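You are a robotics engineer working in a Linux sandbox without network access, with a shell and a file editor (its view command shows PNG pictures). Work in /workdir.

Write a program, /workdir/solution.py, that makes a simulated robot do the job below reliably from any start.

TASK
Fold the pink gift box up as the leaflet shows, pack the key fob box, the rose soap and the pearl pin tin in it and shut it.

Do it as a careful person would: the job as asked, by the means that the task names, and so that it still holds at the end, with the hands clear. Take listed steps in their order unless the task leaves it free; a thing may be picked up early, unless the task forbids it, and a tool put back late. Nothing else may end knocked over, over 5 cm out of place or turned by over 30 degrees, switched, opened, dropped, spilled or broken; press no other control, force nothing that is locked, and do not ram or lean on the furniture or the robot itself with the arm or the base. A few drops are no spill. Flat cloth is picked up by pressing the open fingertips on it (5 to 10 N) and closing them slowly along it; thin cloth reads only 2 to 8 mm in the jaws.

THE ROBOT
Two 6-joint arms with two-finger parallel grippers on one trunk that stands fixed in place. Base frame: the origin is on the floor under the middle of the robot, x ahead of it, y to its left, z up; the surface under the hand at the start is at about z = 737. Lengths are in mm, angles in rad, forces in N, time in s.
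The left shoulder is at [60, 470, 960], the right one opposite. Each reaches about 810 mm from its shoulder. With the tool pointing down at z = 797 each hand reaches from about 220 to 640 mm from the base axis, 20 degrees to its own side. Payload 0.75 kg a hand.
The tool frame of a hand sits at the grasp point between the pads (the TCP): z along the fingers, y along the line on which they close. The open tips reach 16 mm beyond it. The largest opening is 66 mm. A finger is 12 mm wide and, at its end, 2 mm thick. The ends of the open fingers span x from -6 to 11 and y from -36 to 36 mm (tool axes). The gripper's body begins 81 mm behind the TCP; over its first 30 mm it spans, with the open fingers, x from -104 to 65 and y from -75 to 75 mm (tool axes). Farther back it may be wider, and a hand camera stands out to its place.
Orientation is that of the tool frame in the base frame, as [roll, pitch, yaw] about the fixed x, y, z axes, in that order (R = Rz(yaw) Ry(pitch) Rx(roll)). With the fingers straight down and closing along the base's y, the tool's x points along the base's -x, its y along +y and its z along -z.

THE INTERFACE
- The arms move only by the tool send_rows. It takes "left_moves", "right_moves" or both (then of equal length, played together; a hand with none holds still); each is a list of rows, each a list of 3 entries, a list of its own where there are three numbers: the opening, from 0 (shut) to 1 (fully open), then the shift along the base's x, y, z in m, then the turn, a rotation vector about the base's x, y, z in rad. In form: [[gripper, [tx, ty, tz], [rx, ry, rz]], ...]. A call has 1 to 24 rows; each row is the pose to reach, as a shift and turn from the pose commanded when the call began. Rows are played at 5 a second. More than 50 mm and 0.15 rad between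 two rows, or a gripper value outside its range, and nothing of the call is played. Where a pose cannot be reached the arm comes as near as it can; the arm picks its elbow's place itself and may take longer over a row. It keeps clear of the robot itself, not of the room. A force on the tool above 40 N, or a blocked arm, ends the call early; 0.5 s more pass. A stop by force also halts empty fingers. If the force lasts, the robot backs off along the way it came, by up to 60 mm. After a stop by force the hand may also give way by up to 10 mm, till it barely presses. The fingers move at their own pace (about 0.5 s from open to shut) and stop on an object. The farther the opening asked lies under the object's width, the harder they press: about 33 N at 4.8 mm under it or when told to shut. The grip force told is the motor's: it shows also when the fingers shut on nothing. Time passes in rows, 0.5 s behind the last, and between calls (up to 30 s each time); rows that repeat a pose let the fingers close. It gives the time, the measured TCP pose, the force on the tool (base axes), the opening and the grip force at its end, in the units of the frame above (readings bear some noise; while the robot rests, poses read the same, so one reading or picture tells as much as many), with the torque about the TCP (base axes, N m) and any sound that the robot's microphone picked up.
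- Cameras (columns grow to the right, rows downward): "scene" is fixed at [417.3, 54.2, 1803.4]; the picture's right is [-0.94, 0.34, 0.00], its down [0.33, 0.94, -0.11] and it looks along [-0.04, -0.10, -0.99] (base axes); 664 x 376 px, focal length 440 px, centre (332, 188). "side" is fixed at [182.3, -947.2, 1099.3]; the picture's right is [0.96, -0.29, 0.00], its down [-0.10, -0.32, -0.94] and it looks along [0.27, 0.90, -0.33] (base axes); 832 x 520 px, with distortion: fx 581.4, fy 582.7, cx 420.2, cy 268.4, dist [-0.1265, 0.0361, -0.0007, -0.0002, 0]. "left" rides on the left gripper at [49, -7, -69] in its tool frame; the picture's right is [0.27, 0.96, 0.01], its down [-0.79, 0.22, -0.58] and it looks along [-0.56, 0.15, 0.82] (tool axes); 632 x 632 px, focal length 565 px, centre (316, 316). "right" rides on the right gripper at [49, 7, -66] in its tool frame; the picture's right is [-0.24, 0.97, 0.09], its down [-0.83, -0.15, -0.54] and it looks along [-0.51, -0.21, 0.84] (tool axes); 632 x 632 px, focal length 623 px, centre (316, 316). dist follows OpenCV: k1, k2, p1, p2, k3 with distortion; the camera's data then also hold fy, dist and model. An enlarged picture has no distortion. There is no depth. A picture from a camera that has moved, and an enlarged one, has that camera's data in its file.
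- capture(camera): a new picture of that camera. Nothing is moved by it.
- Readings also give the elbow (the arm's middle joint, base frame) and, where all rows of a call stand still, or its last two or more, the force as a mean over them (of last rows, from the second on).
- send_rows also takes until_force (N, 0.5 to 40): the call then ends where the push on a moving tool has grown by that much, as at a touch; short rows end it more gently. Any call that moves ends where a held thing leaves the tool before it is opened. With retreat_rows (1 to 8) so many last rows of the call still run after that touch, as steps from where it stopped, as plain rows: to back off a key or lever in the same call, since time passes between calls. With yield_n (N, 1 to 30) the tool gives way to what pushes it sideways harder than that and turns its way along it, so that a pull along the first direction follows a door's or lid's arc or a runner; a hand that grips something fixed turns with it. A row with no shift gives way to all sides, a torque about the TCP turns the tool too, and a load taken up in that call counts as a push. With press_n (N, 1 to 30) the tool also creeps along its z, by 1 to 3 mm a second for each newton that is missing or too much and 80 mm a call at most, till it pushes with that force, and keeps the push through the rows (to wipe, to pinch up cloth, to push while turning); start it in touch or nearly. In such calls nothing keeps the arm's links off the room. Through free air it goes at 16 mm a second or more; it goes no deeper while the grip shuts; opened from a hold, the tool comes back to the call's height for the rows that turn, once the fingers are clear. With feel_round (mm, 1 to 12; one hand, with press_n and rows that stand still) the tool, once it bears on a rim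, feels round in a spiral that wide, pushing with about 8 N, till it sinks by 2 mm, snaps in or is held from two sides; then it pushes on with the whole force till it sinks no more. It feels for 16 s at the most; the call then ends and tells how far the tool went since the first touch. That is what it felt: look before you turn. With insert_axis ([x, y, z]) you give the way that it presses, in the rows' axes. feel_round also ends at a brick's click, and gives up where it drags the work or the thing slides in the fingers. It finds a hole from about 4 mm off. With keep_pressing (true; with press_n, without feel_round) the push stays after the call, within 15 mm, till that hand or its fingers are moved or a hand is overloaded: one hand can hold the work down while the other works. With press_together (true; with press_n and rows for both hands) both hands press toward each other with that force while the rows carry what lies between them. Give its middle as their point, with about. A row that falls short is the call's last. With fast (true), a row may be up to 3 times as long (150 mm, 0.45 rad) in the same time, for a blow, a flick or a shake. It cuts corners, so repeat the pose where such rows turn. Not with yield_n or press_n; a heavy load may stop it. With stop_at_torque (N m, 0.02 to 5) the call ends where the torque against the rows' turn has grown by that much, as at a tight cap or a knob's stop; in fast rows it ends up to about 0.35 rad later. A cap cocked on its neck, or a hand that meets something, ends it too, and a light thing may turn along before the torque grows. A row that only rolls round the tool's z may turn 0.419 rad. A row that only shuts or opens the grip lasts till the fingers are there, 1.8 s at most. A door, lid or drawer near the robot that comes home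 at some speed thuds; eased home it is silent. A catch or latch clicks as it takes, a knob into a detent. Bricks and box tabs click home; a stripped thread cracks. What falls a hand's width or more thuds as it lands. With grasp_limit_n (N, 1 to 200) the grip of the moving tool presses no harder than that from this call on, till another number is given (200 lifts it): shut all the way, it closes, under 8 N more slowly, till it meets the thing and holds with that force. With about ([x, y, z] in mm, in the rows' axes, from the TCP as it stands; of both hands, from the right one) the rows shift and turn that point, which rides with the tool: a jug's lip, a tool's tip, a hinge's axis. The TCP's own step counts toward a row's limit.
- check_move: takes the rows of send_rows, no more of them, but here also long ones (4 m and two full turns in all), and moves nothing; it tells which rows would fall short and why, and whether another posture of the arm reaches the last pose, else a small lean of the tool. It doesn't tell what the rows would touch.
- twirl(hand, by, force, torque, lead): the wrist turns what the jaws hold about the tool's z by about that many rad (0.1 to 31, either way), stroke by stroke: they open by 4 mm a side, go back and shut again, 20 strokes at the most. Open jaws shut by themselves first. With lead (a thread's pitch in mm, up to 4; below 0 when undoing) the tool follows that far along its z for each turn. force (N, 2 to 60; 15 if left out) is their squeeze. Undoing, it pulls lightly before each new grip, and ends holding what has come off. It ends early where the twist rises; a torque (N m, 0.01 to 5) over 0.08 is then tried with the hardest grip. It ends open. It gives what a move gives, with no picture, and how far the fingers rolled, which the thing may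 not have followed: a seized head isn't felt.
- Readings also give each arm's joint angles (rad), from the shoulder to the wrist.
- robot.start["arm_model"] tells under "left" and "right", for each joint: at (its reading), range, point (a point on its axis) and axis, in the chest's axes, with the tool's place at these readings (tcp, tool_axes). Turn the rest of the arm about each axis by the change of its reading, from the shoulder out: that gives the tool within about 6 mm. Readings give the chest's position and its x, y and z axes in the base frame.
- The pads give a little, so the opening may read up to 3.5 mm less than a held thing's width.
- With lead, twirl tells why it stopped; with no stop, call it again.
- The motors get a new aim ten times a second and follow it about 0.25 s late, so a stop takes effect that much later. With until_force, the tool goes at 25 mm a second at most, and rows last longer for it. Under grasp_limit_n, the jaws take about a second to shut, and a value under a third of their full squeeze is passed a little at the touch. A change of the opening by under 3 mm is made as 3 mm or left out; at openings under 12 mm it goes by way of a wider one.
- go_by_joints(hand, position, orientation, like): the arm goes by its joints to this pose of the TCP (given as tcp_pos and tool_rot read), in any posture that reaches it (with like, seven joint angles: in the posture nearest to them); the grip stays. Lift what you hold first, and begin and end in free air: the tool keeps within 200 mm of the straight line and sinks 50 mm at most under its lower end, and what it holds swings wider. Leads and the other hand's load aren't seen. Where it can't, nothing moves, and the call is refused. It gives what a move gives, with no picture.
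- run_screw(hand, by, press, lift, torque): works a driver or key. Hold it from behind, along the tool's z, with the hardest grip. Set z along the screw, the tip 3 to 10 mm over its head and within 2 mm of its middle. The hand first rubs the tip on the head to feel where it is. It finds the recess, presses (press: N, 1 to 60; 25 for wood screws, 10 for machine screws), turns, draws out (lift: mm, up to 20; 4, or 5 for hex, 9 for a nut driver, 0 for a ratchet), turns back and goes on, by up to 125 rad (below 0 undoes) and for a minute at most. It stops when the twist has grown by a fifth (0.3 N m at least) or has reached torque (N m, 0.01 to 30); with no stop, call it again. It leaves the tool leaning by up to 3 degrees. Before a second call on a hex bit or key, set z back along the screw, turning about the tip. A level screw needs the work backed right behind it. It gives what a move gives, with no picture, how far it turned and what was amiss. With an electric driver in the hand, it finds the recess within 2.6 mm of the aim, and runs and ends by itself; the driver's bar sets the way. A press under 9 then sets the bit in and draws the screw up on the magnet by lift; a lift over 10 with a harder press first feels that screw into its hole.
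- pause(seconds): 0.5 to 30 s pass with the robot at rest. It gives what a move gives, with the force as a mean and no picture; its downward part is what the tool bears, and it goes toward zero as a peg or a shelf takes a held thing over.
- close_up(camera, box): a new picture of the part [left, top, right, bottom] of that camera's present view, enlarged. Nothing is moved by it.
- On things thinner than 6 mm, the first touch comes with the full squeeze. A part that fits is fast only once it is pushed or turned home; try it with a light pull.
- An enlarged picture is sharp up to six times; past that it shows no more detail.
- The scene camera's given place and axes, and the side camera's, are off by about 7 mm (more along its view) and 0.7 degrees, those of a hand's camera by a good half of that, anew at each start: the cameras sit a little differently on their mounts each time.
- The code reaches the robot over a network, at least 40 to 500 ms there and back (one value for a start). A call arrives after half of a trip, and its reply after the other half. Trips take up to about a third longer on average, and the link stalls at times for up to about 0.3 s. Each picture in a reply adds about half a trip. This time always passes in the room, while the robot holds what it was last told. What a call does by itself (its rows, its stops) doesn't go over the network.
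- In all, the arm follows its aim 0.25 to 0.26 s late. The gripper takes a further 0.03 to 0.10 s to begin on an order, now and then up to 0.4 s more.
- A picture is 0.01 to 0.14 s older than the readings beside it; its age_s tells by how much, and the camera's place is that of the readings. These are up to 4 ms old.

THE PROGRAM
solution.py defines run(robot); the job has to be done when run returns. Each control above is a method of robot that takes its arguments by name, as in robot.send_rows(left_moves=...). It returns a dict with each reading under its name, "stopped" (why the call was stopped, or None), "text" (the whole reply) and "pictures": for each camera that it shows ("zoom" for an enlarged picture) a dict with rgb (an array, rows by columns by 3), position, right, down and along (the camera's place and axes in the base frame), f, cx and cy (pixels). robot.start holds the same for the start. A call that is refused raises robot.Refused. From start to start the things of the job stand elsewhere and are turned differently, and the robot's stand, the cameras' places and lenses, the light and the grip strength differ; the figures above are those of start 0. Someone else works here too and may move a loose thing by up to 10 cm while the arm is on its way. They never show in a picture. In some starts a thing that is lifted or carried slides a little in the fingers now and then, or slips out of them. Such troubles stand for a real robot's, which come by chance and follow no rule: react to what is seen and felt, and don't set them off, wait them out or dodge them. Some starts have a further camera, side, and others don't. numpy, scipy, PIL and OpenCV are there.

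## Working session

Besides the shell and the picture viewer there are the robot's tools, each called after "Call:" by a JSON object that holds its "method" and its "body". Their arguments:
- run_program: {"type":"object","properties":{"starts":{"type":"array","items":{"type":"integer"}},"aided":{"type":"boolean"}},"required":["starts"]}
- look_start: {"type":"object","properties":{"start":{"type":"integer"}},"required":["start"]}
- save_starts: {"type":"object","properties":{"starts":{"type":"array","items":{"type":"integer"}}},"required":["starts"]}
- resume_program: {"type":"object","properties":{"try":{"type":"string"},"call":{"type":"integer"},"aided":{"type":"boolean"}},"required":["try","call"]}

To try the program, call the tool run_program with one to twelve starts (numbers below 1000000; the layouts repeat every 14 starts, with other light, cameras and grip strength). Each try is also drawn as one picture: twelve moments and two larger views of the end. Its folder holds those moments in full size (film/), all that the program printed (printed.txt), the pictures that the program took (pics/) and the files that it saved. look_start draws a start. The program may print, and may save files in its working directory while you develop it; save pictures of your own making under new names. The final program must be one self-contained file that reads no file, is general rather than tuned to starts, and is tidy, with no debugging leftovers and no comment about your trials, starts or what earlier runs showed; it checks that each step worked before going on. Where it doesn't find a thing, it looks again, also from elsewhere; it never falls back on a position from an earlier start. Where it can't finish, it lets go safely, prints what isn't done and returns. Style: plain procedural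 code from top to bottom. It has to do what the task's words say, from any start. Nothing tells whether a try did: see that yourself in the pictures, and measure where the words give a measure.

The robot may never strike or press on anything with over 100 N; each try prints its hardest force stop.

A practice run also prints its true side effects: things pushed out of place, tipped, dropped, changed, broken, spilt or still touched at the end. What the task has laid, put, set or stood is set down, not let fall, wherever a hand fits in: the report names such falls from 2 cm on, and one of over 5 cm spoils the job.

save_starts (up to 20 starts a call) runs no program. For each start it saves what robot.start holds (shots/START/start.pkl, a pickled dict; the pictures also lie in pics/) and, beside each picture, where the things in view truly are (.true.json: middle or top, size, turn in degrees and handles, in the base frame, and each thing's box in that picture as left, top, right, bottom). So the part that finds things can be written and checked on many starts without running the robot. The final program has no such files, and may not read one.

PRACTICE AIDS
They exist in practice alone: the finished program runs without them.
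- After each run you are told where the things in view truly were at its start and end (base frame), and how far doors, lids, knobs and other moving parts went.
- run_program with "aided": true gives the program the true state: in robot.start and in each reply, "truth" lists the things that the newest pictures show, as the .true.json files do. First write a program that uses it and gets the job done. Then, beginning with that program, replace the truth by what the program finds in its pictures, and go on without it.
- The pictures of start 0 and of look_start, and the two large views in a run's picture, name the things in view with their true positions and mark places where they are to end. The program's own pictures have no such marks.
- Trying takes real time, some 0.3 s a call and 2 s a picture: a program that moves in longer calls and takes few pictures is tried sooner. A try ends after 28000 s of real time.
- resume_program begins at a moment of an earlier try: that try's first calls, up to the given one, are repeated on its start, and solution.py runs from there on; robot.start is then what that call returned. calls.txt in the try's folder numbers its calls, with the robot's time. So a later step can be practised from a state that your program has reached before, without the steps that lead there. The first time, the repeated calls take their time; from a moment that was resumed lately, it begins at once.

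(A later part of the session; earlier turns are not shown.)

```bash
cd /workdir && cat src/c_see.py src/d_cal.py
```

```text
# ---------------------------------------------------------------- pictures

def view_of(reply, name):
    """A reply's picture with its camera; a hand's camera also in the tool's axes."""
    pic = reply['pictures'][name]
    axes = Rotation.from_matrix(np.column_stack([pic['right'], pic['down'], pic['along']])).as_matrix()
    rgb = cv2.GaussianBlur(np.asarray(pic['rgb'], np.float32), (0, 0), 0.9)
    return dict(camera=name.replace('zoom', 'scene'), rgb=rgb, place=np.array(pic['position'], float), axes=axes, f=pic['f'],
                centre=np.array([pic['cx'], pic['cy']]) - 0.5, hidden=np.zeros(rgb.shape[:2], np.float32))


def shifted(view, change):
    """The view from a camera moved by change[:3] (mm) and turned by change[3:] (degrees)."""
    return dict(view, place=view['place'] + change[:3], axes=rot(np.radians(change[3:])) @ view['axes'])


def scene_view(points=None):
    """A picture by the scene camera, enlarged on these points if there are any."""
    if points is None:
        view = view_of(S['robot'].capture(camera='scene'), 'scene')
    else:
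        whole = shifted(S['whole'], S['scene'])
        size = np.array(whole['rgb'].shape[1::-1])
        uv = project(whole, np.asarray(points))
        half = np.minimum(size * np.max((np.ptp(uv, axis=0) + 16) / size) / 2, size / 2)
        middle = np.clip((uv.min(0) + uv.max(0)) / 2, half, size - half)
        box = np.r_[middle - half, middle + half].round().astype(int).tolist()
        view = view_of(S['robot'].close_up(camera='scene', box=box), 'zoom')
    return shifted(view, S['scene'])


def hand_view(h):
    """A picture by a hand's camera, placed where the calibration says."""
    view = view_of(S['robot'].capture(camera=h), h)
    p, R = read_pose(h)
    place, axes = S['mount'].setdefault(h, (R.T @ (view['place'] - p), R.T @ view['axes']))
    q = ik(h, p, R)
    p, R = fk(h, q + S['offset'][h])
    return dict(view, place=p + R @ place, axes=R @ axes, joints=q, hidden=S['fingers'].get(h, view['hidden']))


def project(view, points):
    d = (points - view['place']) @ view['axes']
    return d[..., :2] / np.maximum(d[..., 2:], 1) * view['f'] + view['centre']


def sample(image, uv, outside=0):
    uv = np.clip(uv, -9e3, 9e3).astype(np.float32)
    return cv2.remap(image, uv[..., 0], uv[..., 1], cv2.INTER_LINEAR, borderValue=outside)


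def from_above(view, corner, shape, step, z):
    """The picture laid on the level z: rows run along the base's x, columns along its y."""
    x, y = np.meshgrid(corner[0] + step * np.arange(shape[0]), corner[1] + step * np.arange(shape[1]), indexing='ij')
    return sample(view['rgb'], project(view, np.dstack([x, y, np.full(x.shape, z)])))


def pinkness(rgb):
    return (rgb[..., 0] - rgb[..., 1]) / (rgb[..., 0] + rgb[..., 1] + 20)


def table_colour(picture):
    other = np.maximum(picture[..., 0], picture[..., 2])
    green = (picture[..., 1] - other) / (picture[..., 1] + other + 60)
    return np.median(picture[green >= np.percentile(green, 92)], axis=0)


def disc(size):
    return cv2.getStructuringElement(cv2.MORPH_ELLIPSE, (int(size) | 1,) * 2)


def find_edges(view, points, along, outward, reach):
    """Where the card's pink ends near each point: (found, pixel, pixel normal)."""
    uv = project(view, points)
    n = (project(view, points + along) - uv)[:, ::-1] * [1, -1]
    n /= np.linalg.norm(n, axis=1, keepdims=True) + 1e-9
    n *= np.sign(np.sum(n * (project(view, points + outward) - uv), 1, keepdims=True))
    steps = np.arange(-reach - 5, reach + 6)
    rays = uv[:, None] + steps[None, :, None] * n[:, None]
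    rgb, seen = sample(view['rgb'], rays), sample(view['hidden'], rays, 1) < 0.01
    red = rgb[..., 0]
    fall = -np.gradient(red, axis=1) * 2
    edge = np.zeros_like(seen)
    edge[:, 3:-3] = seen[:, :-6] & seen[:, 6:] & (pinkness(rgb)[:, :-6] > 0.03) & (red[:, 6:] < 0.85 * red[:, :-6])
    score = fall * edge * (1 - 0.5 * np.abs(steps) / steps[-1])
    i, j = np.arange(len(uv)), np.clip(score.argmax(1), 1, len(steps) - 2)
    a, b, c = fall[i, j - 1], fall[i, j], fall[i, j + 1]
    fine = np.clip(0.5 * (a - c) / np.minimum(a - 2 * b + c, -1e-3), -1, 1)
    return score[i, j] > 10, uv + n * (steps[j] + fine)[:, None], n


# ---------------------------------------------------------------- the flat blank, and calibration on it

# Half of the blank's outline and one of its slots: x across, y from the inner wall to the lid's flap.
OUTLINE = [(0, -192.5), (29.3, -192.5), (33, -195.5), (62.5, -195.5), (66, -192.5), (80.7, -192.5), (83.7, -141),
           (83.7, -135.5), (88, -135.5), (88, -84), (90, -84), (90, -138.3), (127.5, -138.3), (137.5, -119),
           (137.5, -79.5), (139.5, -79.5), (139.5, 79.5), (137.5, 79.5), (137.5, 119), (127.5, 138.3), (90, 138.3),
           (90, 79.5), (86.5, 79.5), (86.5, 136), (83, 136), (83, 141.5), (91, 143.5), (100, 149), (109, 159),
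           (118, 173), (127, 190.5), (127, 264), (83, 282), (83, 288.5), (77.5, 288.5), (66, 333.5), (0, 333.5)]
SLOT = [(29.5, -78), (29.5, -73), (66, -73), (66, -78), (29.5, -78)]
BLANK = np.array(OUTLINE + [(-x, y) for x, y in OUTLINE[::-1]])
CARD = 3.0


def at(x, y, z=0.0, pose=None):
    """A point given in the box's axes (z from the table up), in the base frame."""
    pose = S['pose'] if pose is None else pose
    return pose[:3] + np.stack(np.broadcast_arrays(x, y, z), -1) @ turn(Z, pose[3]).T


def way(x, y, z=0.0):
    """A direction given in the box's axes, in the base frame."""
    return turn(Z, S['pose'][3]) @ [x, y, z]


def in_box(point):
    """A point of the base frame in the box's axes."""
    return (point - S['pose'][:3]) @ turn(Z, S['pose'][3])


def in_tray(point):
    return np.abs(in_box(point)[:2]).max() < 85


def near_side():
    """Sign of the box's x on the side toward the robot."""
    return 1 if way(1, 0)[0] < 0 else -1


def roles():
    """The hand at the box's front, and the hand at its lid."""
    return HANDS[::near_side()]


def station(x, y):
    """The box's pose when it lies across the robot at x, moved toward its own front by y."""
    return np.array([x, y * near_side(), S['pose'][2], 180 * np.round(S['pose'][3] / 180)])


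def blank_edges(pose):
    """Points on the upper rim of the flat blank, with the directions along it and outward."""
    rows = []
    for chain in (np.array(OUTLINE), np.array(SLOT)):
        for a, b in zip(chain[:-1], chain[1:]):
            n, d = int(np.linalg.norm(b - a) / 4), unit(b - a)
            rows += [[a + (b - a) * (k + 0.5) / n, d, [d[1], -d[0]]] for k in range(n)]
    rows = np.concatenate([rows, np.array(rows) * [-1, 1]])
    rows = np.dstack([rows, np.zeros(rows.shape[:2])]) @ turn(Z, pose[3]).T
    return rows[:, 0] + pose[:3] + CARD * Z, rows[:, 1], rows[:, 2]


def fit_camera(view, pose, reaches, doubt):
    """The change of a camera that lays the blank's rim on the picture, and how many points then fit."""
    points, along, outward = blank_edges(pose)
    change, fitting = np.zeros(6), 0
    for reach in reaches:
        found, uv, n = find_edges(shifted(view, change), points, along, outward, reach)

        def misses(c):
            miss = np.sum((project(shifted(view, c), points[found]) - uv[found]) * n[found], 1) * 6 / reach
            return np.r_[np.sign(miss) * np.sqrt(np.log1p(miss**2)), c / doubt]
        result = least_squares(misses, change, max_nfev=25)
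        change, fitting = result.x, np.sum(np.abs(result.fun[:-6]) < 1)
    return change, fitting if fitting > 0.85 * found.sum() else 0


def find_blank(table):
    """Pose (x, y, z, yaw in degrees) of the flat blank as the scene camera has it."""
    step, corner = 5, np.array([-100, -750])
    pink = pinkness(from_above(scene_view(), corner, (230, 290), step, table))
    pink = np.clip(pink / 0.06, -0.5, 1).astype(np.float32)
    best = (0, None)
    for yaw in range(0, 360, 3):
        shape = at(*(BLANK - [0, 70]).T, pose=np.array([0, 0, 0, yaw]))[:, 1::-1] / step + 62
        inside = cv2.fillPoly(np.zeros((125, 125), np.float32), [shape.round().astype(np.int32)], 1)
        match = cv2.matchTemplate(pink, 2 * inside - cv2.dilate(inside, np.ones((9, 9))), cv2.TM_CCORR) / inside.sum()
        if match.max() > best[0]:
            middle = corner + (np.array(np.unravel_index(match.argmax(), match.shape)) + 62) * step
            best = (match.max(), np.r_[at(0, -70, pose=np.r_[middle, table, yaw]), yaw])
    if best[0] < 0.55:
        raise RuntimeError('the flat box is not to be seen')
    pose = best[1]
    view = scene_view(at(*BLANK.T, pose=pose))
    for reach in (14, 8, 4):
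        found, uv, n = find_edges(view, *blank_edges(pose), reach)
        flat = (blank_edges(pose)[0][found] - pose[:3]) @ turn(Z, pose[3])

        def misses(p):
            return np.sum((project(view, at(*flat.T, pose=np.insert(p, 2, table))) - uv[found]) * n[found], 1)
        pose = np.insert(least_squares(misses, np.delete(pose, 2), loss='cauchy', f_scale=reach / 4).x, 2, table)
    return pose, view


def calibration_poses(h):
    """Poses, leaning and rolled in various ways, from which a hand's camera looks at the blank."""
    view = view_of(S['robot'].start, h)
    p, R = read_pose(h, S['robot'].start)
    place, look = R.T @ (view['place'] - p), R.T @ view['axes'] @ unit([0, -0.22, 1])
    end = min((-100, 130), key=lambda y: np.linalg.norm(at(0, y) - SHOULDER[h]))
    poses = []
    for ahead, aside, roll in ((0.1, 0, 0), (0.6, 0.4, 50), (0.1, -0.4, 70), (0.7, -0.1, 0), (0.1, 0.4, -50), (0.5, -0.4, -70)):
        choices = []
        for x in (-60, 0, 60):
            for y in (0.6 * end, end, 1.4 * end):
                out = heading(h, at(x, y))
                R = frame(ahead * out + aside * cross(Z, out) - Z, turn(Z, roll) @ -out)
                tip = at(x, y) - R @ (look * 270 + place - TIP)
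                tip[2] = max(tip[2], S['pose'][2] + 110)
                off_blank = max(0, abs((tip - at(0, 0)) @ way(1, 0)) - 60) / 100
                choices.append((strain(h, tip, R) + off_blank + max(0, 330 - tip[0]) / 70 + abs(y - end) / 300, tip, R))
        cost, tip, R = min(choices, key=lambda c: c[0])
        if strain(h, tip, R) < 1 and tip[0] > 260:
            poses.append((tip, R))
    return poses


def finger_corners(h, views):
    """Pixels of the open fingers' foremost corners, with their places in the tool's axes."""
    brightest = np.max([v['rgb'].max(2) for v in views], 0)
    dark = cv2.morphologyEx((brightest < 0.55 * np.median(brightest[:150])).astype(np.uint8), cv2.MORPH_OPEN, np.ones((3, 3)))
    S['fingers'][h] = cv2.dilate(dark, np.ones((11, 11))).astype(np.float32)
    mounted = dict(views[0], place=S['mount'][h][0], axes=S['mount'][h][1])
    pixels = np.argwhere(dark)[:, ::-1]
    pairs = []
    for side in (-1, 1):
        corner = TIP + [5, side * (OPENING / 2 + 0.4), 0]
        uv = project(mounted, corner)
        onward = sum(unit(uv - project(mounted, corner + d)) for d in ([-1, 0, 0], [0.15, 0.6 * side, -1]))
        near = pixels[np.linalg.norm(pixels - uv, axis=1) < 110]
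        if len(near) > 200:
            found = near[np.argsort(near @ onward)[-3:]].mean(0)
            if np.all(np.abs(found - mounted['centre']) < mounted['centre'] - 6):
                pairs.append((corner, found))
    return pairs


def calibrate(pose, scene):
    """Look at the blank with both hands, and find the errors of the joints and of all cameras."""
    sights, corners = {}, {}
    for h in HANDS:
        views = []
        for tip, R in calibration_poses(h):
            swing({h: (tip, R)}, grip=1.0)
            views.append(hand_view(h))
        park(h)
        corners[h], sights[h] = finger_corners(h, views), []
        S['table'][h] = table_colour(np.array([view['rgb'][::4, ::4] for view in views]))
        for view in views:
            view['hidden'] = S['fingers'][h]
            fits = [fit_camera(view, pose, reaches + (18, 10, 6, 4), np.repeat([12, 3], 3)) for reaches in ((100, 70, 50, 30), (60, 30))]
            change, fitting = max(fits, key=lambda f: f[1])
            if fitting > 60:
                sights[h].append(shifted(view, change))
        if len(sights[h]) < 3:
            raise RuntimeError('the %s hand does not see the flat box well' % h)

    def unpack(v):
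        arms = dict(zip(HANDS, v[4:].reshape(2, 12)))
        mounts = {h: (S['mount'][h][0] + a[6:9], rot(np.radians(a[9:])) @ S['mount'][h][1]) for h, a in arms.items()}
        return pose + v[:4], {h: np.radians(a[:6]) for h, a in arms.items()}, mounts

    def misses(v):
        true_pose, offsets, mounts = unpack(v)
        spin = turn(Z, v[3])
        out = [v / np.r_[12, 12, 5, 0.8, np.tile([1.8, 1.2, 1.2, 2.5, 2, 2.5, 5, 5, 5, 0.4, 0.4, 0.4], 2)]]
        for h in HANDS:
            place, axes = mounts[h]
            for view in sights[h]:
                p, R = fk(h, view['joints'] + offsets[h])
                seen = spin @ view['axes'] @ axes.T
                out.append(true_pose[:3] + spin @ (view['place'] - pose[:3]) - seen @ place - p)
                out.append(np.degrees(rvec(seen @ R.T)) / 0.4)
            for corner, uv in corners[h]:
                out.append((project(dict(sights[h][0], place=place, axes=axes), corner) - uv) / 2.5)
        return np.concatenate(out)
    result = least_squares(misses, np.zeros(28), loss='soft_l1', f_scale=2)
    S['pose'], S['offset'], S['mount'] = unpack(result.x)
    S['debug'] = result.x, result.fun[28:], {h: (len(sights[h]), len(corners[h])) for h in HANDS}  # DEV
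    spin = turn(Z, result.x[3])
    moved = np.r_[S['pose'][:3] + spin @ (scene['place'] - pose[:3]) - scene['place'], 0, 0, result.x[3]]
    points = blank_edges(S['pose'])
    found, uv, n = find_edges(shifted(scene, moved), *points, 6)

    def scene_misses(c):
        miss = np.sum((project(shifted(scene, c), points[0][found]) - uv[found]) * n[found], 1)
        return np.r_[miss, c / np.repeat([8, 0.7], 3)]
    S['scene'] = S['scene'] + least_squares(scene_misses, moved, loss='soft_l1').x
```

```bash
cd /workdir && cat src/e_track.py src/f_fold.py
```

```text
# ---------------------------------------------------------------- following the box as it is folded

def strip(half, start, end, end_half=None):
    return [(-half, start), (half, start), (end_half or half, end), (-(end_half or half), end)]


def list_panels():
    """Each panel of the blank: the panel it hangs on, the way out from its crease, that crease's distance, its outline."""
    panels = {'base': (None, Y, 0, strip(86.5, -81.6, 81.7)),
              'front': ('base', -Y, 81.6, strip(88, -81.6, -134.5)),
              'top': ('front', -Y, 134.5, strip(83.7, -134.5, -141.2)),
              'inner': ('top', -Y, 141.2, strip(83.7, -141.2, -193.5, 80.7)),
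              'back': ('base', Y, 81.7, strip(86.5, 81.7, 134.6)),
              'lid': ('back', Y, 134.6, strip(82.1, 134.6, 287.2)),
              'flap': ('lid', Y, 287.2, strip(77.5, 287.2, 333.5, 66))}
    ear = np.array([(90, 78.3), (137.5, 78.3), (137.5, 119), (127.5, 138.3), (90, 138.3)])
    wing = np.array([p for p in OUTLINE if p[0] > 82 and 140 < p[1] < 285])
    for sx in (1, -1):
        panels['side', sx] = ('base', sx * X, 86.5, np.array(strip(79.5, 86.5, 139.5))[:, ::-1] * [sx, 1])
        panels['wing', sx] = ('lid', sx * X, 82.1, wing * [sx, 1])
        for sy in (1, -1):
            panels['ear', sx, sy] = (('side', sx), sy * Y, 78.3, ear * [sx, sy])
    return {name: (parent, out, far, np.c_[outline, np.zeros(len(outline))]) for name, (parent, out, far, outline) in panels.items()}


def cut_edges(name):
    """Those edges of a panel that are no creases: the numbers of their two corners, and their outward normal."""
    corners = PANELS[name][3]
    creases = [p[1:3] for other, p in PANELS.items() if p[0] and name in (other, p[0])]
    edges = []
    for i in range(len(corners)):
        pair = [i, (i + 1) % len(corners)]
        if all(np.abs(corners[pair] @ out - far).max() > 1.5 for out, far in creases):
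            normal = unit(cross(corners[pair[1]] - corners[i], Z))
            edges.append((pair, normal * np.sign(normal @ (corners[i] - corners.mean(0)))))
    return edges


PANELS = list_panels()
CUTS = {name: cut_edges(name) for name in PANELS}


def folded(pose, angles):
    """For each panel its axes, and the corners of its two faces."""
    frames, shapes = {None: (turn(Z, pose[3]), pose[:3] + CARD / 2 * Z)}, {}
    for name, (parent, out, far, corners) in PANELS.items():
        R, p = frames[parent]
        bent = R @ turn(cross(out, Z), angles.get(name, 0))
        frames[name] = bent, p + (R - bent) @ out * far
        middle = corners @ bent.T + frames[name][1]
        shapes[name] = bent, np.array([middle + bent[:, 2], middle - bent[:, 2]])
    return shapes


def box_corners():
    return np.concatenate([faces[0] for _, faces in folded(S['pose'], S['angle']).values()])


def fine_pixels(view, points):
    return np.round(16 * np.clip(project(view, points), -4e3, 4e3)).astype(np.int32)


def draw_box(view, pose, angles):
    """The box as a camera would see it: 1 on the card's faces, 2 on its cut edges."""
    image = np.zeros(view['rgb'].shape[:2], np.uint8)
    for name, (R, faces) in sorted(folded(pose, angles).items(), key=lambda item: item[1][1][..., 2].mean()):
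        uv, toward = fine_pixels(view, faces), unit(view['place'] - faces[0, 0]) @ R
        cv2.fillConvexPoly(image, cv2.convexHull(uv.reshape(-1, 2)), 1, shift=4)
        for (i, j), normal in CUTS[name]:
            if normal @ toward > 0.55:
                cv2.fillConvexPoly(image, uv[[0, 0, 1, 1], [i, j, j, i]], 2, shift=4)
    return image


def card_cues(view):
    """How much each pixel looks like card (1) or table (-1), and how much like a cut edge."""
    scale = view['f'] / np.linalg.norm(view['place'] - S['pose'][:3])
    pink, grey = pinkness(view['rgb']), view['rgb'].min(2)
    low, high = np.percentile(pink, (10, 94))
    card = np.clip((2 * pink - low - high) / (high - low) * 1.3, -1, 1).astype(np.float32)
    known = 1 - cv2.morphologyEx((np.abs(card) < 0.7).astype(np.uint8), cv2.MORPH_OPEN, disc(11 * scale + 4))
    ridge = cv2.morphologyEx(grey, cv2.MORPH_CLOSE, disc(4 * scale + 4)) - cv2.morphologyEx(grey, cv2.MORPH_OPEN, disc(4 * scale + 4))
    ridge = cv2.GaussianBlur(np.minimum(ridge / np.median(grey[card > 0.7]) / 0.4, 1), (0, 0), 0.8 * scale)
    return card * known, (ridge - 0.2) * cv2.erode(known, disc(5 * scale)), scale


def climb(score, start, moves, spans):
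    """Search along each of the moves in turn, ever more finely, for the values with the best score."""
    best = np.array(start, float)
    for span, count in spans:
        for move in moves:
            best = max((best + t * move for t in np.linspace(-span, span, count)), key=score)
    return best


def settle(differences, start, doubt, blurs):
    """The values near start that make pictures of differences the smallest, as they are blurred less and less."""
    def misses(v, blur):
        shrink = min(0.5, 1 / blur)
        small = [cv2.resize(image, None, fx=shrink, fy=shrink, interpolation=cv2.INTER_AREA) for image in differences(v)]
        return np.r_[np.ravel([cv2.GaussianBlur(image, (0, 0), blur * shrink) for image in small]) / shrink, 5 * (v - start) / doubt]
    best = np.array(start, float)
    for blur in blurs:
        for _ in range(3):
            steps = np.diag(doubt) * min(0.5, 0.1 * blur)
            slopes = np.array([misses(best + step, blur) - misses(best - step, blur) for step in steps]) / 2
            change = np.linalg.solve(slopes @ slopes.T, slopes @ misses(best, blur)) @ steps
            best = min((best - t * change for t in (0, 0.5, 1, 2, 3)), key=lambda v: np.sum(misses(v, blur)**2))
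    return best


def fit_box(view, panels):
    """Fit the box's pose and these panels' angles to a picture. Tells how much of the model then lies off the card."""
    card, ridge, scale = card_cues(view)
    start = np.r_[np.delete(S['pose'], 2), [S['angle'][name] for name in panels]]

    def drawn(v):
        return draw_box(view, np.insert(v[:3], 2, S['pose'][2]), {**S['angle'], **dict(zip(panels, v[3:]))})

    def differences(v):
        image = drawn(v)
        return [((image > 0) * np.float32(2) - 1) * np.abs(card) - card, (ridge != 0) * ((image == 2) - np.maximum(ridge, 0))]

    def score(v):
        image = drawn(v)
        below = sum(max(0, -a) for name, a in zip(panels, v[3:]) if PANELS[name][0] == 'base')
        return (card[image > 0].sum() + 1.5 * ridge[image == 2].sum()) / scale**2 - 1.2 * np.abs(v - start)[3:].sum() - 50 * below
    doubt = np.r_[8, 8, 4, np.full(len(panels), 10)]
    best = settle(differences, start, doubt, scale * np.array([12, 5]))
    best = climb(score, best, np.eye(len(start))[3:], ((50, 27), (12, 11)))
    best = settle(differences, best, doubt, scale * np.array([4, 3, 2, 1.5]))
    S['pose'] = np.insert(best[:3], 2, S['pose'][2])
    S['angle'].update(zip(panels, best[3:]))
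    return np.mean(card[drawn(best) > 0] < -0.5)


def look(*panels):
    """Find with the scene camera where the box now is, and how far these panels are folded."""
    for margin in (30, 160, 30):
        corners = box_corners()
        view = scene_view(np.concatenate([corners + margin * d for d in (X, -X, Y, -Y)]))
        if margin > 100:
            card = card_cues(view)[0]
            S['pose'] = climb(lambda pose: card[draw_box(view, pose, S['angle']) > 0].sum(), S['pose'],
                              np.diag([1, 1, 0, 0.4])[[0, 1, 3]], ((120, 21), (60, 21), (30, 21), (10, 11)))
        elif fit_box(view, panels) < 0.03:
            return
    raise RuntimeError('the box does not look as it should')

# ---------------------------------------------------------------- folding

def width(h):
    return S['reply'][h + '_gripper_width']


def friction(h, tip, R):
    """How much the joints' friction adds to the force that a hand reads when it presses down."""
    return np.abs(tip_joints(h, tip + Z, R) - tip_joints(h, tip, R)) @ (SLACK * STIFFNESS) * 1000


def easy_axes(h, places, across=None):
    """Axes, as upright as the reach allows, in which a hand gets to all these places."""
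    out = heading(h, np.mean(places, axis=0))
    choices = []
    for lean in np.arange(0, 1.01, 0.1):
        for x in [-out] if across is None else [cross(across, Z), cross(Z, across)]:
            R = frame(lean * out - Z, x)
            choices.append((max(strain(h, p, R) for p in places) + lean / 2, R))
    return min(choices, key=lambda c: c[0])[1]


def hover(h, tip, R, grip, height=90):
    """Bring the fingers to a height over a place, rising first if they are low."""
    level = max(tip[2] + height, S['pose'][2] + 90)
    if aim(h)[0][2] < level - 15:
        move(h, np.r_[aim(h)[0][:2], level])
    swing({h: (np.r_[tip[:2], level], R)}, grip)


def poses_to(goal):
    """The box's poses on the straight way to another one."""
    change = goal - S['pose']
    return [S['pose'] + t * change for t in np.linspace(0, 1, 3 + int(max(np.linalg.norm(change[:2]) / 6, abs(change[3]) / 2)))]


def draw_to(goal, *hands):
    """Slide the box to another pose with the hand that holds it, or with the hands that hold it down."""
    paths, ends = {}, {}
    for h in hands:
        tip, R, force = S['goal'][h]
        spot = in_box(np.r_[tip_now(h)[:2], tip[2]])
        paths[h] = [to(at(*spot, pose=pose), turn(Z, (pose[3] - S['pose'][3]) * (len(hands) == 1)) @ R, force=force) for pose in poses_to(goal)]
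        ends[h] = paths[h][-1][0]
    together(120, **paths)
    for _ in range(2):
        together(**{h: [to(aim(h)[0] + (ends[h] - tip_now(h)) * [1, 1, 0], force=S['goal'][h][2])] for h in hands})
    together(**{h: [to(np.r_[tip_now(h)[:2], ends[h][2]], force=S['goal'][h][2])] for h in hands})
    S['pose'] = goal


def slide_blank(goal):
    """Press on the flat blank with both hands and draw it to another pose."""
    for _ in range(5):
        if np.linalg.norm((goal - S['pose']) * [1, 0.6, 0, 2.5]) < 9:
            return
        clear_room(poses_to(goal) + [station(365, 0)])
        before = S['pose']
        paths = {h: [at(0, y, CARD, pose=pose) for pose in poses_to(goal)] for h, y in zip(roles(), (-160, 180))}
        for h, path in paths.items():
            hover(h, path[0], easy_axes(h, path), 0)
            move(h, path[0] + 14 * Z)
        look()
        if np.linalg.norm(S['pose'] - before) < 12:
            together(**{h: [paths[h][0], to(force=-7 * Z)] for h in HANDS})
            draw_to(goal, *HANDS)
        together(100, **{h: [to(), tip_now(h) + 10 * Z, tip_now(h) + 70 * Z] for h in HANDS})
        park(*HANDS)
        look()
    raise RuntimeError('the flat box does not slide to where both hands reach it')


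def rocking_axes(h, hinge, out, leans):
    """Axes of a hand that straddles a crease, tilted along it as little as the reach allows."""
    crease = cross(out, Z)
    choices = []
    for tilt in np.radians(np.arange(-30, 31, 5)):
        for x in (crease, -crease):
            R = frame(np.sin(tilt) * crease - np.cos(tilt) * Z, x)
            worst = max(strain(h, hinge + turn(crease, a) @ (25 * out), turn(crease, a) @ R) for a in leans)
            choices.append((2 * worst**2 + abs(tilt) + 0.3 * (x @ heading(h, hinge)), R))
    return min(choices, key=lambda c: c[0])[1]


def raise_flap(h, hinge, out, length, R, resting=0):
    """Raise a flap with one hand, crease it past upright, and end holding it upright.

    One finger stands on the card inside the crease, the other squeezes the flap's cut edge, and the
    hand rocks on the first. Each rock leaves the flap resting higher, till the fingers shut on its faces."""
    crease, press = cross(out, Z), min(18, 25 - friction(h, hinge, R))
    hinge = foot = hinge + (CARD + 5 * abs(R[2, 0])) * Z

    def rocked(a, gap, force, grip=None, height=0):
        return to(foot + height * Z + turn(crease, a) @ out * gap / 2, turn(crease, a) @ R, grip, -force * Z)

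    def drift(a):
        return out * ((tip_now(h) - foot) @ out - width(h) / 2 * np.cos(np.radians(a)))
    for stroke in range(9):
        reach = length * np.cos(np.radians(resting))
        foot, force = hinge - min(61 - reach, 16) * out, press if resting < 15 else min(press, 13)
        if stroke == 0:
            hover(h, *rocked(-2, OPENING, 0)[:2], 1)
            move(h, rocked(-2, OPENING, 0, height=25))
        move(h, rocked(-2, OPENING, 0, height=9))
        if resting > 31:
            break
        push(h, rocked(-2, OPENING, 0), rocked(-2, OPENING, force))
        push(h, rocked(-2, OPENING - 4, force, (reach - 12) / OPENING), rest=5, grasp_limit_n=14)
        foot = foot + drift(0)
        inside, before, last = width(h) + 1 - reach, resting, 0
        while last < 40 and width(h) > reach - 8 and inside > 1:
            last += 8.4
            push(h, *[rocked(a, width(h) - 4, force - a / 12) for a in np.linspace(last - 7, last, 4)], grasp_limit_n=14 + last / 100)
            if width(h) > reach - 8 or before > 20:
                resting = max(resting, 0.55 * (last + before) - 3, 32 * (width(h) < reach - 8))
        tr('rocked %d' % last + G(h), h)  # DEV
        foot = foot + drift(last)
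        hinge = foot + max(inside - 2, -4) * out
        push(h, rocked(last, width(h), 5), rocked(last, OPENING, 5, 1), *[rocked(a, OPENING, 5) for a in np.arange(last, -2, -5)],
             rocked(-2, OPENING, 0, height=9))
    else:
        raise RuntimeError('the flap slips from the fingers')
    push(h, rocked(-2, OPENING, 0), *[rocked(-2, gap + 6, 6, gap / OPENING) for gap in np.linspace(60, 0, 10)], rest=3, grasp_limit_n=25)
    tr('pinch' + G(h), h)  # DEV
    if width(h) > 12:
        raise RuntimeError('the flap does not come up')
    foot = foot + drift(0)
    push(h, *[rocked(a, CARD, 1) for a in range(0, 40, 3)], grasp_limit_n=200)
    push(h, *[rocked(a, CARD, 0) for a in np.linspace(39, -5, 8)])


def let_go(h, opening=0.7, rise=75):
    push(h, to(grip=opening), to(), to(), aim(h)[0] + rise * Z, speed=120, grasp_limit_n=200)


def easy_across(h, place, across, lean=20):
    """Axes of fingers that close along a level line, and lean about it, if they can, by so many degrees."""
    along = cross(across, Z)
    along = along * np.sign(along @ heading(h, place))
    choices = []
    for tilt in np.radians(np.arange(0, 41, 5)):
        for x, dislike in ((along, 0), (-along, 0.2)):
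            R = frame(np.sin(tilt) * along - np.cos(tilt) * Z, x)
            choices.append((2 * strain(h, place, R)**2 + abs(tilt - np.radians(lean)) + dislike, R))
    return min(choices, key=lambda c: c[0])[1]


def hold_down(h, place, across, force, opening, lean=20):
    """Press on a place with both fingertips of a hand."""
    R = easy_across(h, place, across, lean)
    tip = place + 5 * abs(R[2, 0]) * Z
    hover(h, tip, R, opening)
    move(h, tip + 12 * Z)
    push(h, tip, to(force=-force * Z))


def fold_ear(h, sx, sy, first, angle=160):
    """Pinch an ear from above and twist it round its crease into the box."""
    hinge, spin = at(86.5 * sx, 78.3 * sy, 35), sx * sy
    choices = []
    for lean in np.arange(0, 0.4, 0.05):
        for flip in (1, -1):
            tilt = turn(cross(heading(h, hinge), Z), np.degrees(lean))
            R = frame(-Z, way(0, sy * flip))
            path = [(hinge + turn(Z, spin * a) @ way(0, 36 * sy), tilt @ turn(Z, spin * a) @ R) for a in np.linspace(max(first, 15), angle, 22)]
            choices.append((2 * max(strain(h, *p) for p in path[::3])**2 + 2 * lean + max(np.abs(np.diff([tip_joints(h, *p)[5] for p in path]))), path))
    path = min(choices, key=lambda c: c[0])[1]
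    tip = hinge + turn(Z, spin * first) @ way(0, 36 * sy)
    hover(h, tip, path[0][1], 0.8, height=60)
    move(h, tip)
    push(h, path[0][0], to(grip=0), rest=3, grasp_limit_n=200)
    push(h, *[to(*p) for p in path[1:]], speed=100)
    tr('twisted' + G(h), h)  # DEV
    push(h, *[to(*p) for p in path[:10:-1]], speed=100)
    let_go(h, 0.5, 60)


def polar(r, a):
    return r * np.array([np.cos(np.radians(a)), np.sin(np.radians(a))])


def press_over(h, sx, angle):
    """Push a standing side right over and press it down, so that it springs back only to upright."""
    hinge, out = at(86.5 * sx, 25, CARD / 2), way(sx, 0)
    now = min(S['angle']['side', sx], 85)

    def finger(a, r, behind=2.5):
        return hinge + (polar(r, a) + polar(behind, a - 90)) @ [out, Z]
    start = hinge + (polar(53, now)[0] + 25) * out + polar(36, now)[1] * Z
    hover(h, start, easy_across(h, hinge, out, 15), 0, height=55)
    move(h, start)
    push(h, *[finger(a, 41) for a in np.linspace(now, 105, 3)])
    for a in [115, 125, 135, *range(141, 178, 4)]:
        insist(h, finger(a, 46))
        reached = np.degrees(np.arctan2((tip_now(h) - hinge)[2], (tip_now(h) - hinge) @ out))
        if reached > angle or np.linalg.norm(S['reply'][h + '_contact_force']) > 32:
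            break
    tr('pressed %d %.0f' % (a, reached), h)  # DEV
    relax(h)
    push(h, *[finger(a, 44) for a in (145, 130, 110, 90, 75)], finger(75, 44) + 40 * Z, speed=100)


SIDES = [('side', 1), ('side', -1)]
EARS = [('ear', sx, sy) for sy in (-1, 1) for sx in (1, -1)]


def lift_sides():
    """Crease the sides that still lie flat."""
    front, rear = roles()
    for sx, x, y in ((near_side(), 392, 30), (-near_side(), 365, 45)):
        if S['angle']['side', sx] < 45:
            hold_down(front, at(0, -115, CARD), way(1, 0), 9, 1)
            if abs(S['pose'][0] - x) > 8:
                draw_to(station(x, -20), front)
            look()
            hinge, out = at(86.5 * sx, y), way(sx, 0)
            raise_flap(rear, hinge, out, 53, rocking_axes(rear, hinge, out, (-3, 20, 45)), S['angle']['side', sx])
            S['angle']['side', sx] = 62
            let_go(rear)
            let_go(front, 1)
            park(*HANDS)
            look(*SIDES)


def square_sides():
    """Press the sides that lean outward further over."""
    front, rear = roles()
    hold_down(front, at(0, -115, CARD), way(1, 0), 14, 1)
    look()
    for side in SIDES:
        if S['angle'][side] < 87:
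            S['pressed'][side] = S['pressed'].get(side, 144.5) + 5
            press_over(rear, side[1], S['pressed'][side])
            S['angle'].update({side: 90, ('ear', side[1], 1): -25, ('ear', side[1], -1): -25})
    let_go(front, 1)


def fold_ears():
    """Twist the ears that do not yet stand across the tray."""
    for h, sy, y in zip(roles(), (-1, 1), (130, -120)):
        ears = [ear for ear in EARS if ear[2] == sy and S['angle'][ear] < 78]
        if ears:
            hold_down(OTHER[h], at(0, y, CARD), way(1, 0), 9, 1)
            if np.linalg.norm((S['pose'] - station(365, -5)) * [1, 1, 0, 2]) > 12:
                draw_to(station(365, -5), OTHER[h])
            look()
            for ear in ears:
                S['pressed'][ear] = S['pressed'].get(ear, 152) + 10
                fold_ear(h, ear[1], sy, S['angle'][ear], min(S['pressed'][ear], 175))
                S['angle'][ear] = 85
            let_go(OTHER[h], 1)
            park(*HANDS)
            look(*SIDES, *EARS)


def roll_front(h):
    """Raise the front wall by its creased inner wall, roll that over the ears, and end pinching both walls."""
    out = way(0, -1)
    crease = cross(out, Z)

    def on_wall(wall, r):
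        return [-81.6, 1.5] + polar(r, 180 - wall)

    def between(outer, inner=None):
        gap = polar(46, 52) if inner is None else np.subtract(inner, outer)
        return to(at(0, *outer + gap / 2), turn(crease, -np.degrees(np.arctan2(gap[1], gap[0]))) @ R, np.linalg.norm(gap) / OPENING)
    if S['angle']['front'] < 14:
        R = rocking_axes(h, at(0, -141.2), out, (-3, 20, 42))
        raise_flap(h, at(0, -141.2), out, 51.3, R, S['angle']['inner'])
        push(h, *[to(at(0, *on_wall(a, 57) + [0, 4]), turn(crease, a / 5) @ R) for a in range(0, 65, 8)], rest=4)
        tr('lifted', h)  # DEV
        S['angle'].update(front=21, top=15, inner=50)
        push(h, to(grip=0.6), to(), at(0, -125, 115), speed=120)
        park(h)
        look('front', 'inner')
    R = rocking_axes(h, at(0, -81.6, 30), out, (-52, -25, 5))
    hover(h, *between((-185, 90))[:3], height=0)
    move(h, between((-170, 22)))
    push(h, *[between(on_wall(wall, 42) - polar(2, 90 - wall)) for wall in (25, 37, 50, 65, 78, 89)])
    for outer, inner in (((-89, 42), (-51, 70)), ((-95, 48), (-50, 61)), ((-95, 46), (-50, 53)), ((-93, 40), (-52, 45)),
                         ((-91, 36), (-53, 41)), ((-90, 33), (-55, 37)), ((-89, 30), (-57, 33)), ((-88, 27), (-60, 29)),
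                         ((-86, 22), (-66, 23))):
        insist(h, between(outer, inner))
        if effort(h)[2] < -24:
            tr('jam' + G(h) + str(effort(h)), h)  # DEV
            raise RuntimeError('the inner wall does not go down between the sides')
    tr('rolled' + G(h) + str(effort(h)), h)  # DEV
    relax(h)
    push(h, between((-78.4, 20), (-78.3, 20)), rest=4)
    push(h, to(force=-6 * Z), rest=4)
    S['angle'].update(front=90, top=81, inner=99)
    tr('pinched' + G(h), h)  # DEV
    if not 4 < width(h) < 13:
        raise RuntimeError('the fingers do not hold the double wall')


def click_tabs(front, rear):
    """Press on the fold of the pinched front wall till its tabs click into their slots."""
    near = near_side()
    top = at(70 * near, in_box(tip_now(front))[1] + 2.5, 59)
    swing({rear: (top + way(10 * near, 60, 40), frame(way(-0.35 * near, -0.5, -1), way(0, -1)))}, 0)
    move(rear, top + 20 * Z)
    move(rear, top + 6 * Z)
    push(front, to(grip=0), rest=4, grasp_limit_n=7)
    for depth in [3] + 11 * [5]:
        if not S['clicks'] and np.linalg.norm(S['reply'][rear + '_contact_force']) < 36:
            insist(rear, top - depth * Z)
        if not S['clicks'] and S['reply'][rear + '_contact_force'][2] > 18:
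            push(rear, to(), rest=10)
    tr('click %d' % S['clicks'] + G(front), rear)  # DEV
    relax(rear)
    push(rear, top + way(10 * near, 40, 50))
    push(front, to(grip=0, force=-8 * Z), rest=3, grasp_limit_n=200)
    park(rear)
    if not S['clicks']:
        raise RuntimeError('the tabs do not click')


def lock_front():
    """Make the double front wall. The front hand goes on holding it."""
    front, rear = roles()
    hold_down(rear, at(0, 110, CARD), way(1, 0), 10, 1, 30)
    if np.linalg.norm((S['pose'] - station(365, -8)) * [1, 1, 0, 2]) > 10:
        draw_to(station(365, -8), rear)
    look()
    S['clicks'] = 0
    roll_front(front)
    let_go(rear, 1)
    click_tabs(front, rear)
```

```bash
cd /workdir && cat src/g_lid.py src/h_gift.py
```

```text
# ---------------------------------------------------------------- the lid

LID = ['back', 'lid', 'flap']
WINGS = [('wing', 1), ('wing', -1)]


def lid_pose(back, lid, flap, r):
    """Pose of fingers that hold the lid's flap from its free edge, r from its crease."""
    y, z = [81.7, 1.5] + polar(52.9, back) + polar(152.6, back + lid) + polar(r, back + lid + flap)
    return at(0, y, z), frame(-way(0, *polar(1, back + lid + flap)), way(1, 0))


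def steps(*marks, size=8):
    """Rows of angles that lead through the marks in small steps."""
    return [row for a, b in zip(marks, marks[1:]) for row in np.linspace(a, b, 2 + int(np.abs(np.subtract(a, b)).max() / size))[1:]]


def carry_flap(h, change, *marks):
    push(h, *[to(p, R @ change) for p, R in [lid_pose(*m, 20) for m in steps(*marks)]], speed=120, rest=8)


def raise_lid(h):
    """Tip the tray till the lid is off the table, take the lid by its flap, and crease the back wall and the lid."""
    tip, R = aim(OTHER[h])
    push(OTHER[h], to(tip + 6 * Z, turn(way(1, 0), 16) @ R))
    change = easiest(h, [lid_pose(*m, 20) for m in steps((14, 0, 21), (35, 0, 0), (95, 0, 0), (45, 60, 0), size=15)])
    leaning = lid_pose(35, 0, 0, 20)[1] @ change

    def under(angle, r):
        return at(0, *([81.7, 1.5] + polar(r, angle) + polar(OPENING / 2, 125)))
    hover(h, under(10, 285), leaning, 1, height=60)
    move(h, under(10, 285))
    move(h, under(13, 225))
    push(OTHER[h], to(tip, R), to(force=-12 * Z))
    push(h, *[under(angle, 225) for angle in (20, 27, 35)], speed=100)
    push(h, to(lid_pose(36, 0, 0, 20)[0], grip=0), rest=4, speed=100)
    tr('pinch' + G(h), h)  # DEV
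    carry_flap(h, change, (36, 0, 0), (98, 0, 0))
    tr('up', h)  # DEV
    carry_flap(h, change, (98, 0, 0), (45, 60, 0))
    tr('lid', h)  # DEV
    carry_flap(h, change, (45, 60, 0), (47, 30, 0))
    let_go(h, 1, 60)
    S['angle'].update(back=42, lid=29)


def wing_frame(sx, back, lid, s=117):
    """A point of a wing's crease, and the directions along the lid, outward, and to the lid's inside."""
    along = way(0, *polar(1, back + lid))
    return at(82.1 * sx, *([81.7, 1.5] + polar(52.9, back))) + s * along, along, way(sx, 0), way(0, *polar(1, back + lid + 90))


def twist_wing(h, sx):
    """Pinch a wing from the lid's free end and twist it right over to the lid's inside."""
    hinge, along, out, inward = wing_frame(sx, S['angle']['back'], S['angle']['lid'], 123)
    spokes = [polar(1, a) @ [out, inward] for a in np.linspace(max(0, S['angle']['wing', sx]), 170, 22)]
    poses = [(hinge + 33 * spoke, frame(-along, spoke)) for spoke in spokes]
    change = easiest(h, poses[::3], (-20, -15, -10), -20)
    path = [to(p, R @ change) for p, R in poses]
    hover(h, path[0][0] + 35 * along, path[0][1], 1, height=40)
    move(h, path[0][0] + 35 * along)
    move(h, path[0])
    push(h, to(grip=0), rest=3)
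    push(h, *path[1:], speed=100, rest=10)
    tr('twisted' + G(h), h)  # DEV
    push(h, *path[:10:-1], speed=100)
    push(h, to(grip=0.4), to(), to(), aim(h)[0] + 30 * along + 5 * out, aim(h)[0] + 30 * along + 50 * out, speed=100)
    move(h, aim(h)[0] + 90 * Z)
    S['angle']['wing', sx] = 90


def fold_flap(h):
    """Pinch the lid's flap and crease it."""
    marks = [S['angle'][name] for name in LID], (32, 8, 45), (30, 6, 95)
    change = easiest(h, [lid_pose(*m, 20) for m in steps(*marks, size=15)])
    tip, R = lid_pose(*marks[0], 62)
    hover(h, tip, R @ change, 1, height=0)
    move(h, lid_pose(*marks[0], 20)[0])
    push(h, to(grip=0), rest=3)
    tr('pinch' + G(h), h)  # DEV
    carry_flap(h, change, *marks)
    tr('flap' + G(h), h)  # DEV
    carry_flap(h, change, marks[-1], (40, 20, 55))
    push(h, to(grip=0.7), to(), to(), lid_pose(40, 20, 55, 70)[0], speed=100)
    S['angle'].update(back=35, lid=25, flap=49)


def crease_lid():
    """While the front hand holds the tray, raise the back wall and the lid, and crease the wings and the flap."""
    front, rear = roles()

    def hold_at(goal):
        push(front, to())
        draw_to(goal, front)
        push(front, to(force=-12 * Z))
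        look()
    look()
    hold_at(station(360, 40))
    for _ in range(3):
        if S['angle']['back'] + S['angle']['lid'] < 45:
            raise_lid(rear)
            park(rear)
            look('back', 'lid')
    hold_at(station(352, -18))
    for wing in 3 * WINGS:
        if S['angle'][wing] < 72:
            twist_wing(rear, wing[1])
            park(rear)
            look('back', 'lid', wing)
    for _ in range(3):
        if S['angle']['flap'] < 30:
            fold_flap(rear)
            park(rear)
            look(*LID)
    hold_at(packing_station())
    let_go(front, 0.5)
    park(front)


# ---------------------------------------------------------------- finding the gifts

FOB, SOAP, TIN = GIFTS = ('key fob box', 'rose soap', 'pearl pin tin')
SIZES = {FOB: (86, 46), SOAP: (71, 46), TIN: (54, 54)}
RADII = {FOB: 50, SOAP: 43, TIN: 29}
LIKENESS = {FOB: 0.5, SOAP: 0.2, TIN: 0.5}
TALL = 19
GRID = np.dstack(np.mgrid[-64:65:2, -64:65:2])


def tones(picture, table):
    """Redness and lightness of each pixel, next to the green table's."""
    ratio = np.log((picture + 8) / (table + 8)).astype(np.float32)
    return ratio[..., 0] - ratio[..., 1], ratio[..., 1]


def patch(name, yaw, longer=0, wider=0, x=0, y=0):
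    """A gift's shape from above, at 2 mm a pixel, made longer and wider by so much."""
    u, v = np.moveaxis((GRID - [x, y]) @ turn(Z, yaw)[:2, :2], 2, 0)
    length, breadth = np.add(SIZES[name], (longer, wider)) / 2
    inside = (1 - np.hypot(u / length, v / breadth)) * length if name == TIN else np.minimum(length - np.abs(u), breadth - np.abs(v))
    return np.clip(inside / 2 + 0.5, 0, 1).astype(np.float32)


def spot_gift(view, name, middle, reach, taken=()):
    """The best likeness of a gift within reach of a point and away from the taken places, or None."""
    corner, level = np.subtract(middle[:2], reach) - 64, S['pose'][2] + 0.6 * TALL
    shown = dict(view, rgb=view['rgb'] * (1 - view['hidden'][..., None]))
    picture = from_above(shown, corner - 0.5, 2 * np.add(reach, (65, 65)), 1, level)
    seen = cv2.erode(np.float32(picture.max(2) > 0), disc(5))[::2, ::2]
    red, light = tones(cv2.resize(picture, None, fx=0.5, fy=0.5, interpolation=cv2.INTER_AREA), S['table'][view['camera']])
    rosy, ground = np.clip(3.5 * red - 1.3, 0, 1) * seen, np.clip(1.8 - 12 * red, 0, 1) * seen
    bright = np.clip(6 * light - 0.1, 0, 1) * np.clip(12 * red - 0.4, 0, 1)
    own = seen * (np.clip(-0.7 - 2.5 * light, 0, 1) * (1 - rosy) * (1 - ground) if name == FOB else bright)

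    def mean(image, weights):
        return cv2.matchTemplate(image, weights / weights.sum(), cv2.TM_CCORR)
    choices = []
    for yaw in range(0, 1 if name == TIN else 180, 9):
        if name == SOAP:
            core, ends = patch(name, yaw, -26, -6), patch(name, yaw, -3, -6) - patch(name, yaw, -15, -6)
            score = np.minimum(1.2 * mean(own, core), 1.5 * mean(rosy, ends)) - mean(rosy, core) / 2
        else:
            score = mean(own - rosy / 2, patch(name, yaw, -4, -4))
        score -= mean(own + 0.3 * (1 - ground), patch(name, yaw, 28, 28) - patch(name, yaw, 14, 14))
        for place in taken:
            cv2.circle(score, ((place[:2] - corner - 64) / 2).astype(int).tolist()[::-1], 18, -1, -1)
        choices.append((score.max(), np.unravel_index(score.argmax(), score.shape), yaw))
    score, (i, j), yaw = max(choices, key=lambda c: c[0])
    if score < LIKENESS[name]:
        print('   no', name, 'score %.2f' % score)  # DEV
        return None
    card = cv2.morphologyEx(np.uint8(red > 0.4), cv2.MORPH_OPEN, disc(9)) * (1 - own)
    shape = (np.clip(16 * red - 1, 0, 1) * (1 - card))[i:i + 65, j:j + 65]
    fit = settle(lambda v: [2 * (patch(name, *v) - shape) * seen[i:i + 65, j:j + 65]], np.r_[yaw, 0, 0, 0, 0], np.full(5, 12), (3, 1.5))
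    place = np.r_[corner + 64 + [2 * i, 2 * j] + fit[3:], S['pose'][2]]
    return dict(name=name, place=place, yaw=fit[0], sized=np.abs(fit[1:3] - 2).max() < 14, score=score, fit=fit)


def search_views():
    """Pictures of the table: by the scene camera, then by each hand from several places."""
    yield scene_view()
    for h in HANDS:
        for bearing in (-5, 20, 45):
            out = turn(Z, MIRROR[h] * bearing) @ X
            swing({h: (SHOULDER[h] + 400 * out + 110 * Z, frame(0.5 * out - Z, out))}, 1.0)
            yield hand_view(h)
        park(h)


def find_gift(name):
    """Look for a gift till a close picture bears it out."""
    taken = [gift['place'] for other, gift in S['gifts'].items() if other != name]
    for view in search_views():
        wrong = []
        while len(wrong) < 3 and (gift := spot_gift(view, name, (450, 0), (320, 560), taken + wrong)):
            wrong.append(gift['place'])
            if view['camera'] == 'scene':
                gift = spot_gift(scene_view([gift['place'] + 85 * d for d in (X, -X, Y, -Y)]), name, gift['place'], 14)
            if gift and gift['sized']:
                gift_note(gift)  # DEV
                S['gifts'][name] = gift
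                return gift
    raise RuntimeError('the %s is not to be found' % name)
```

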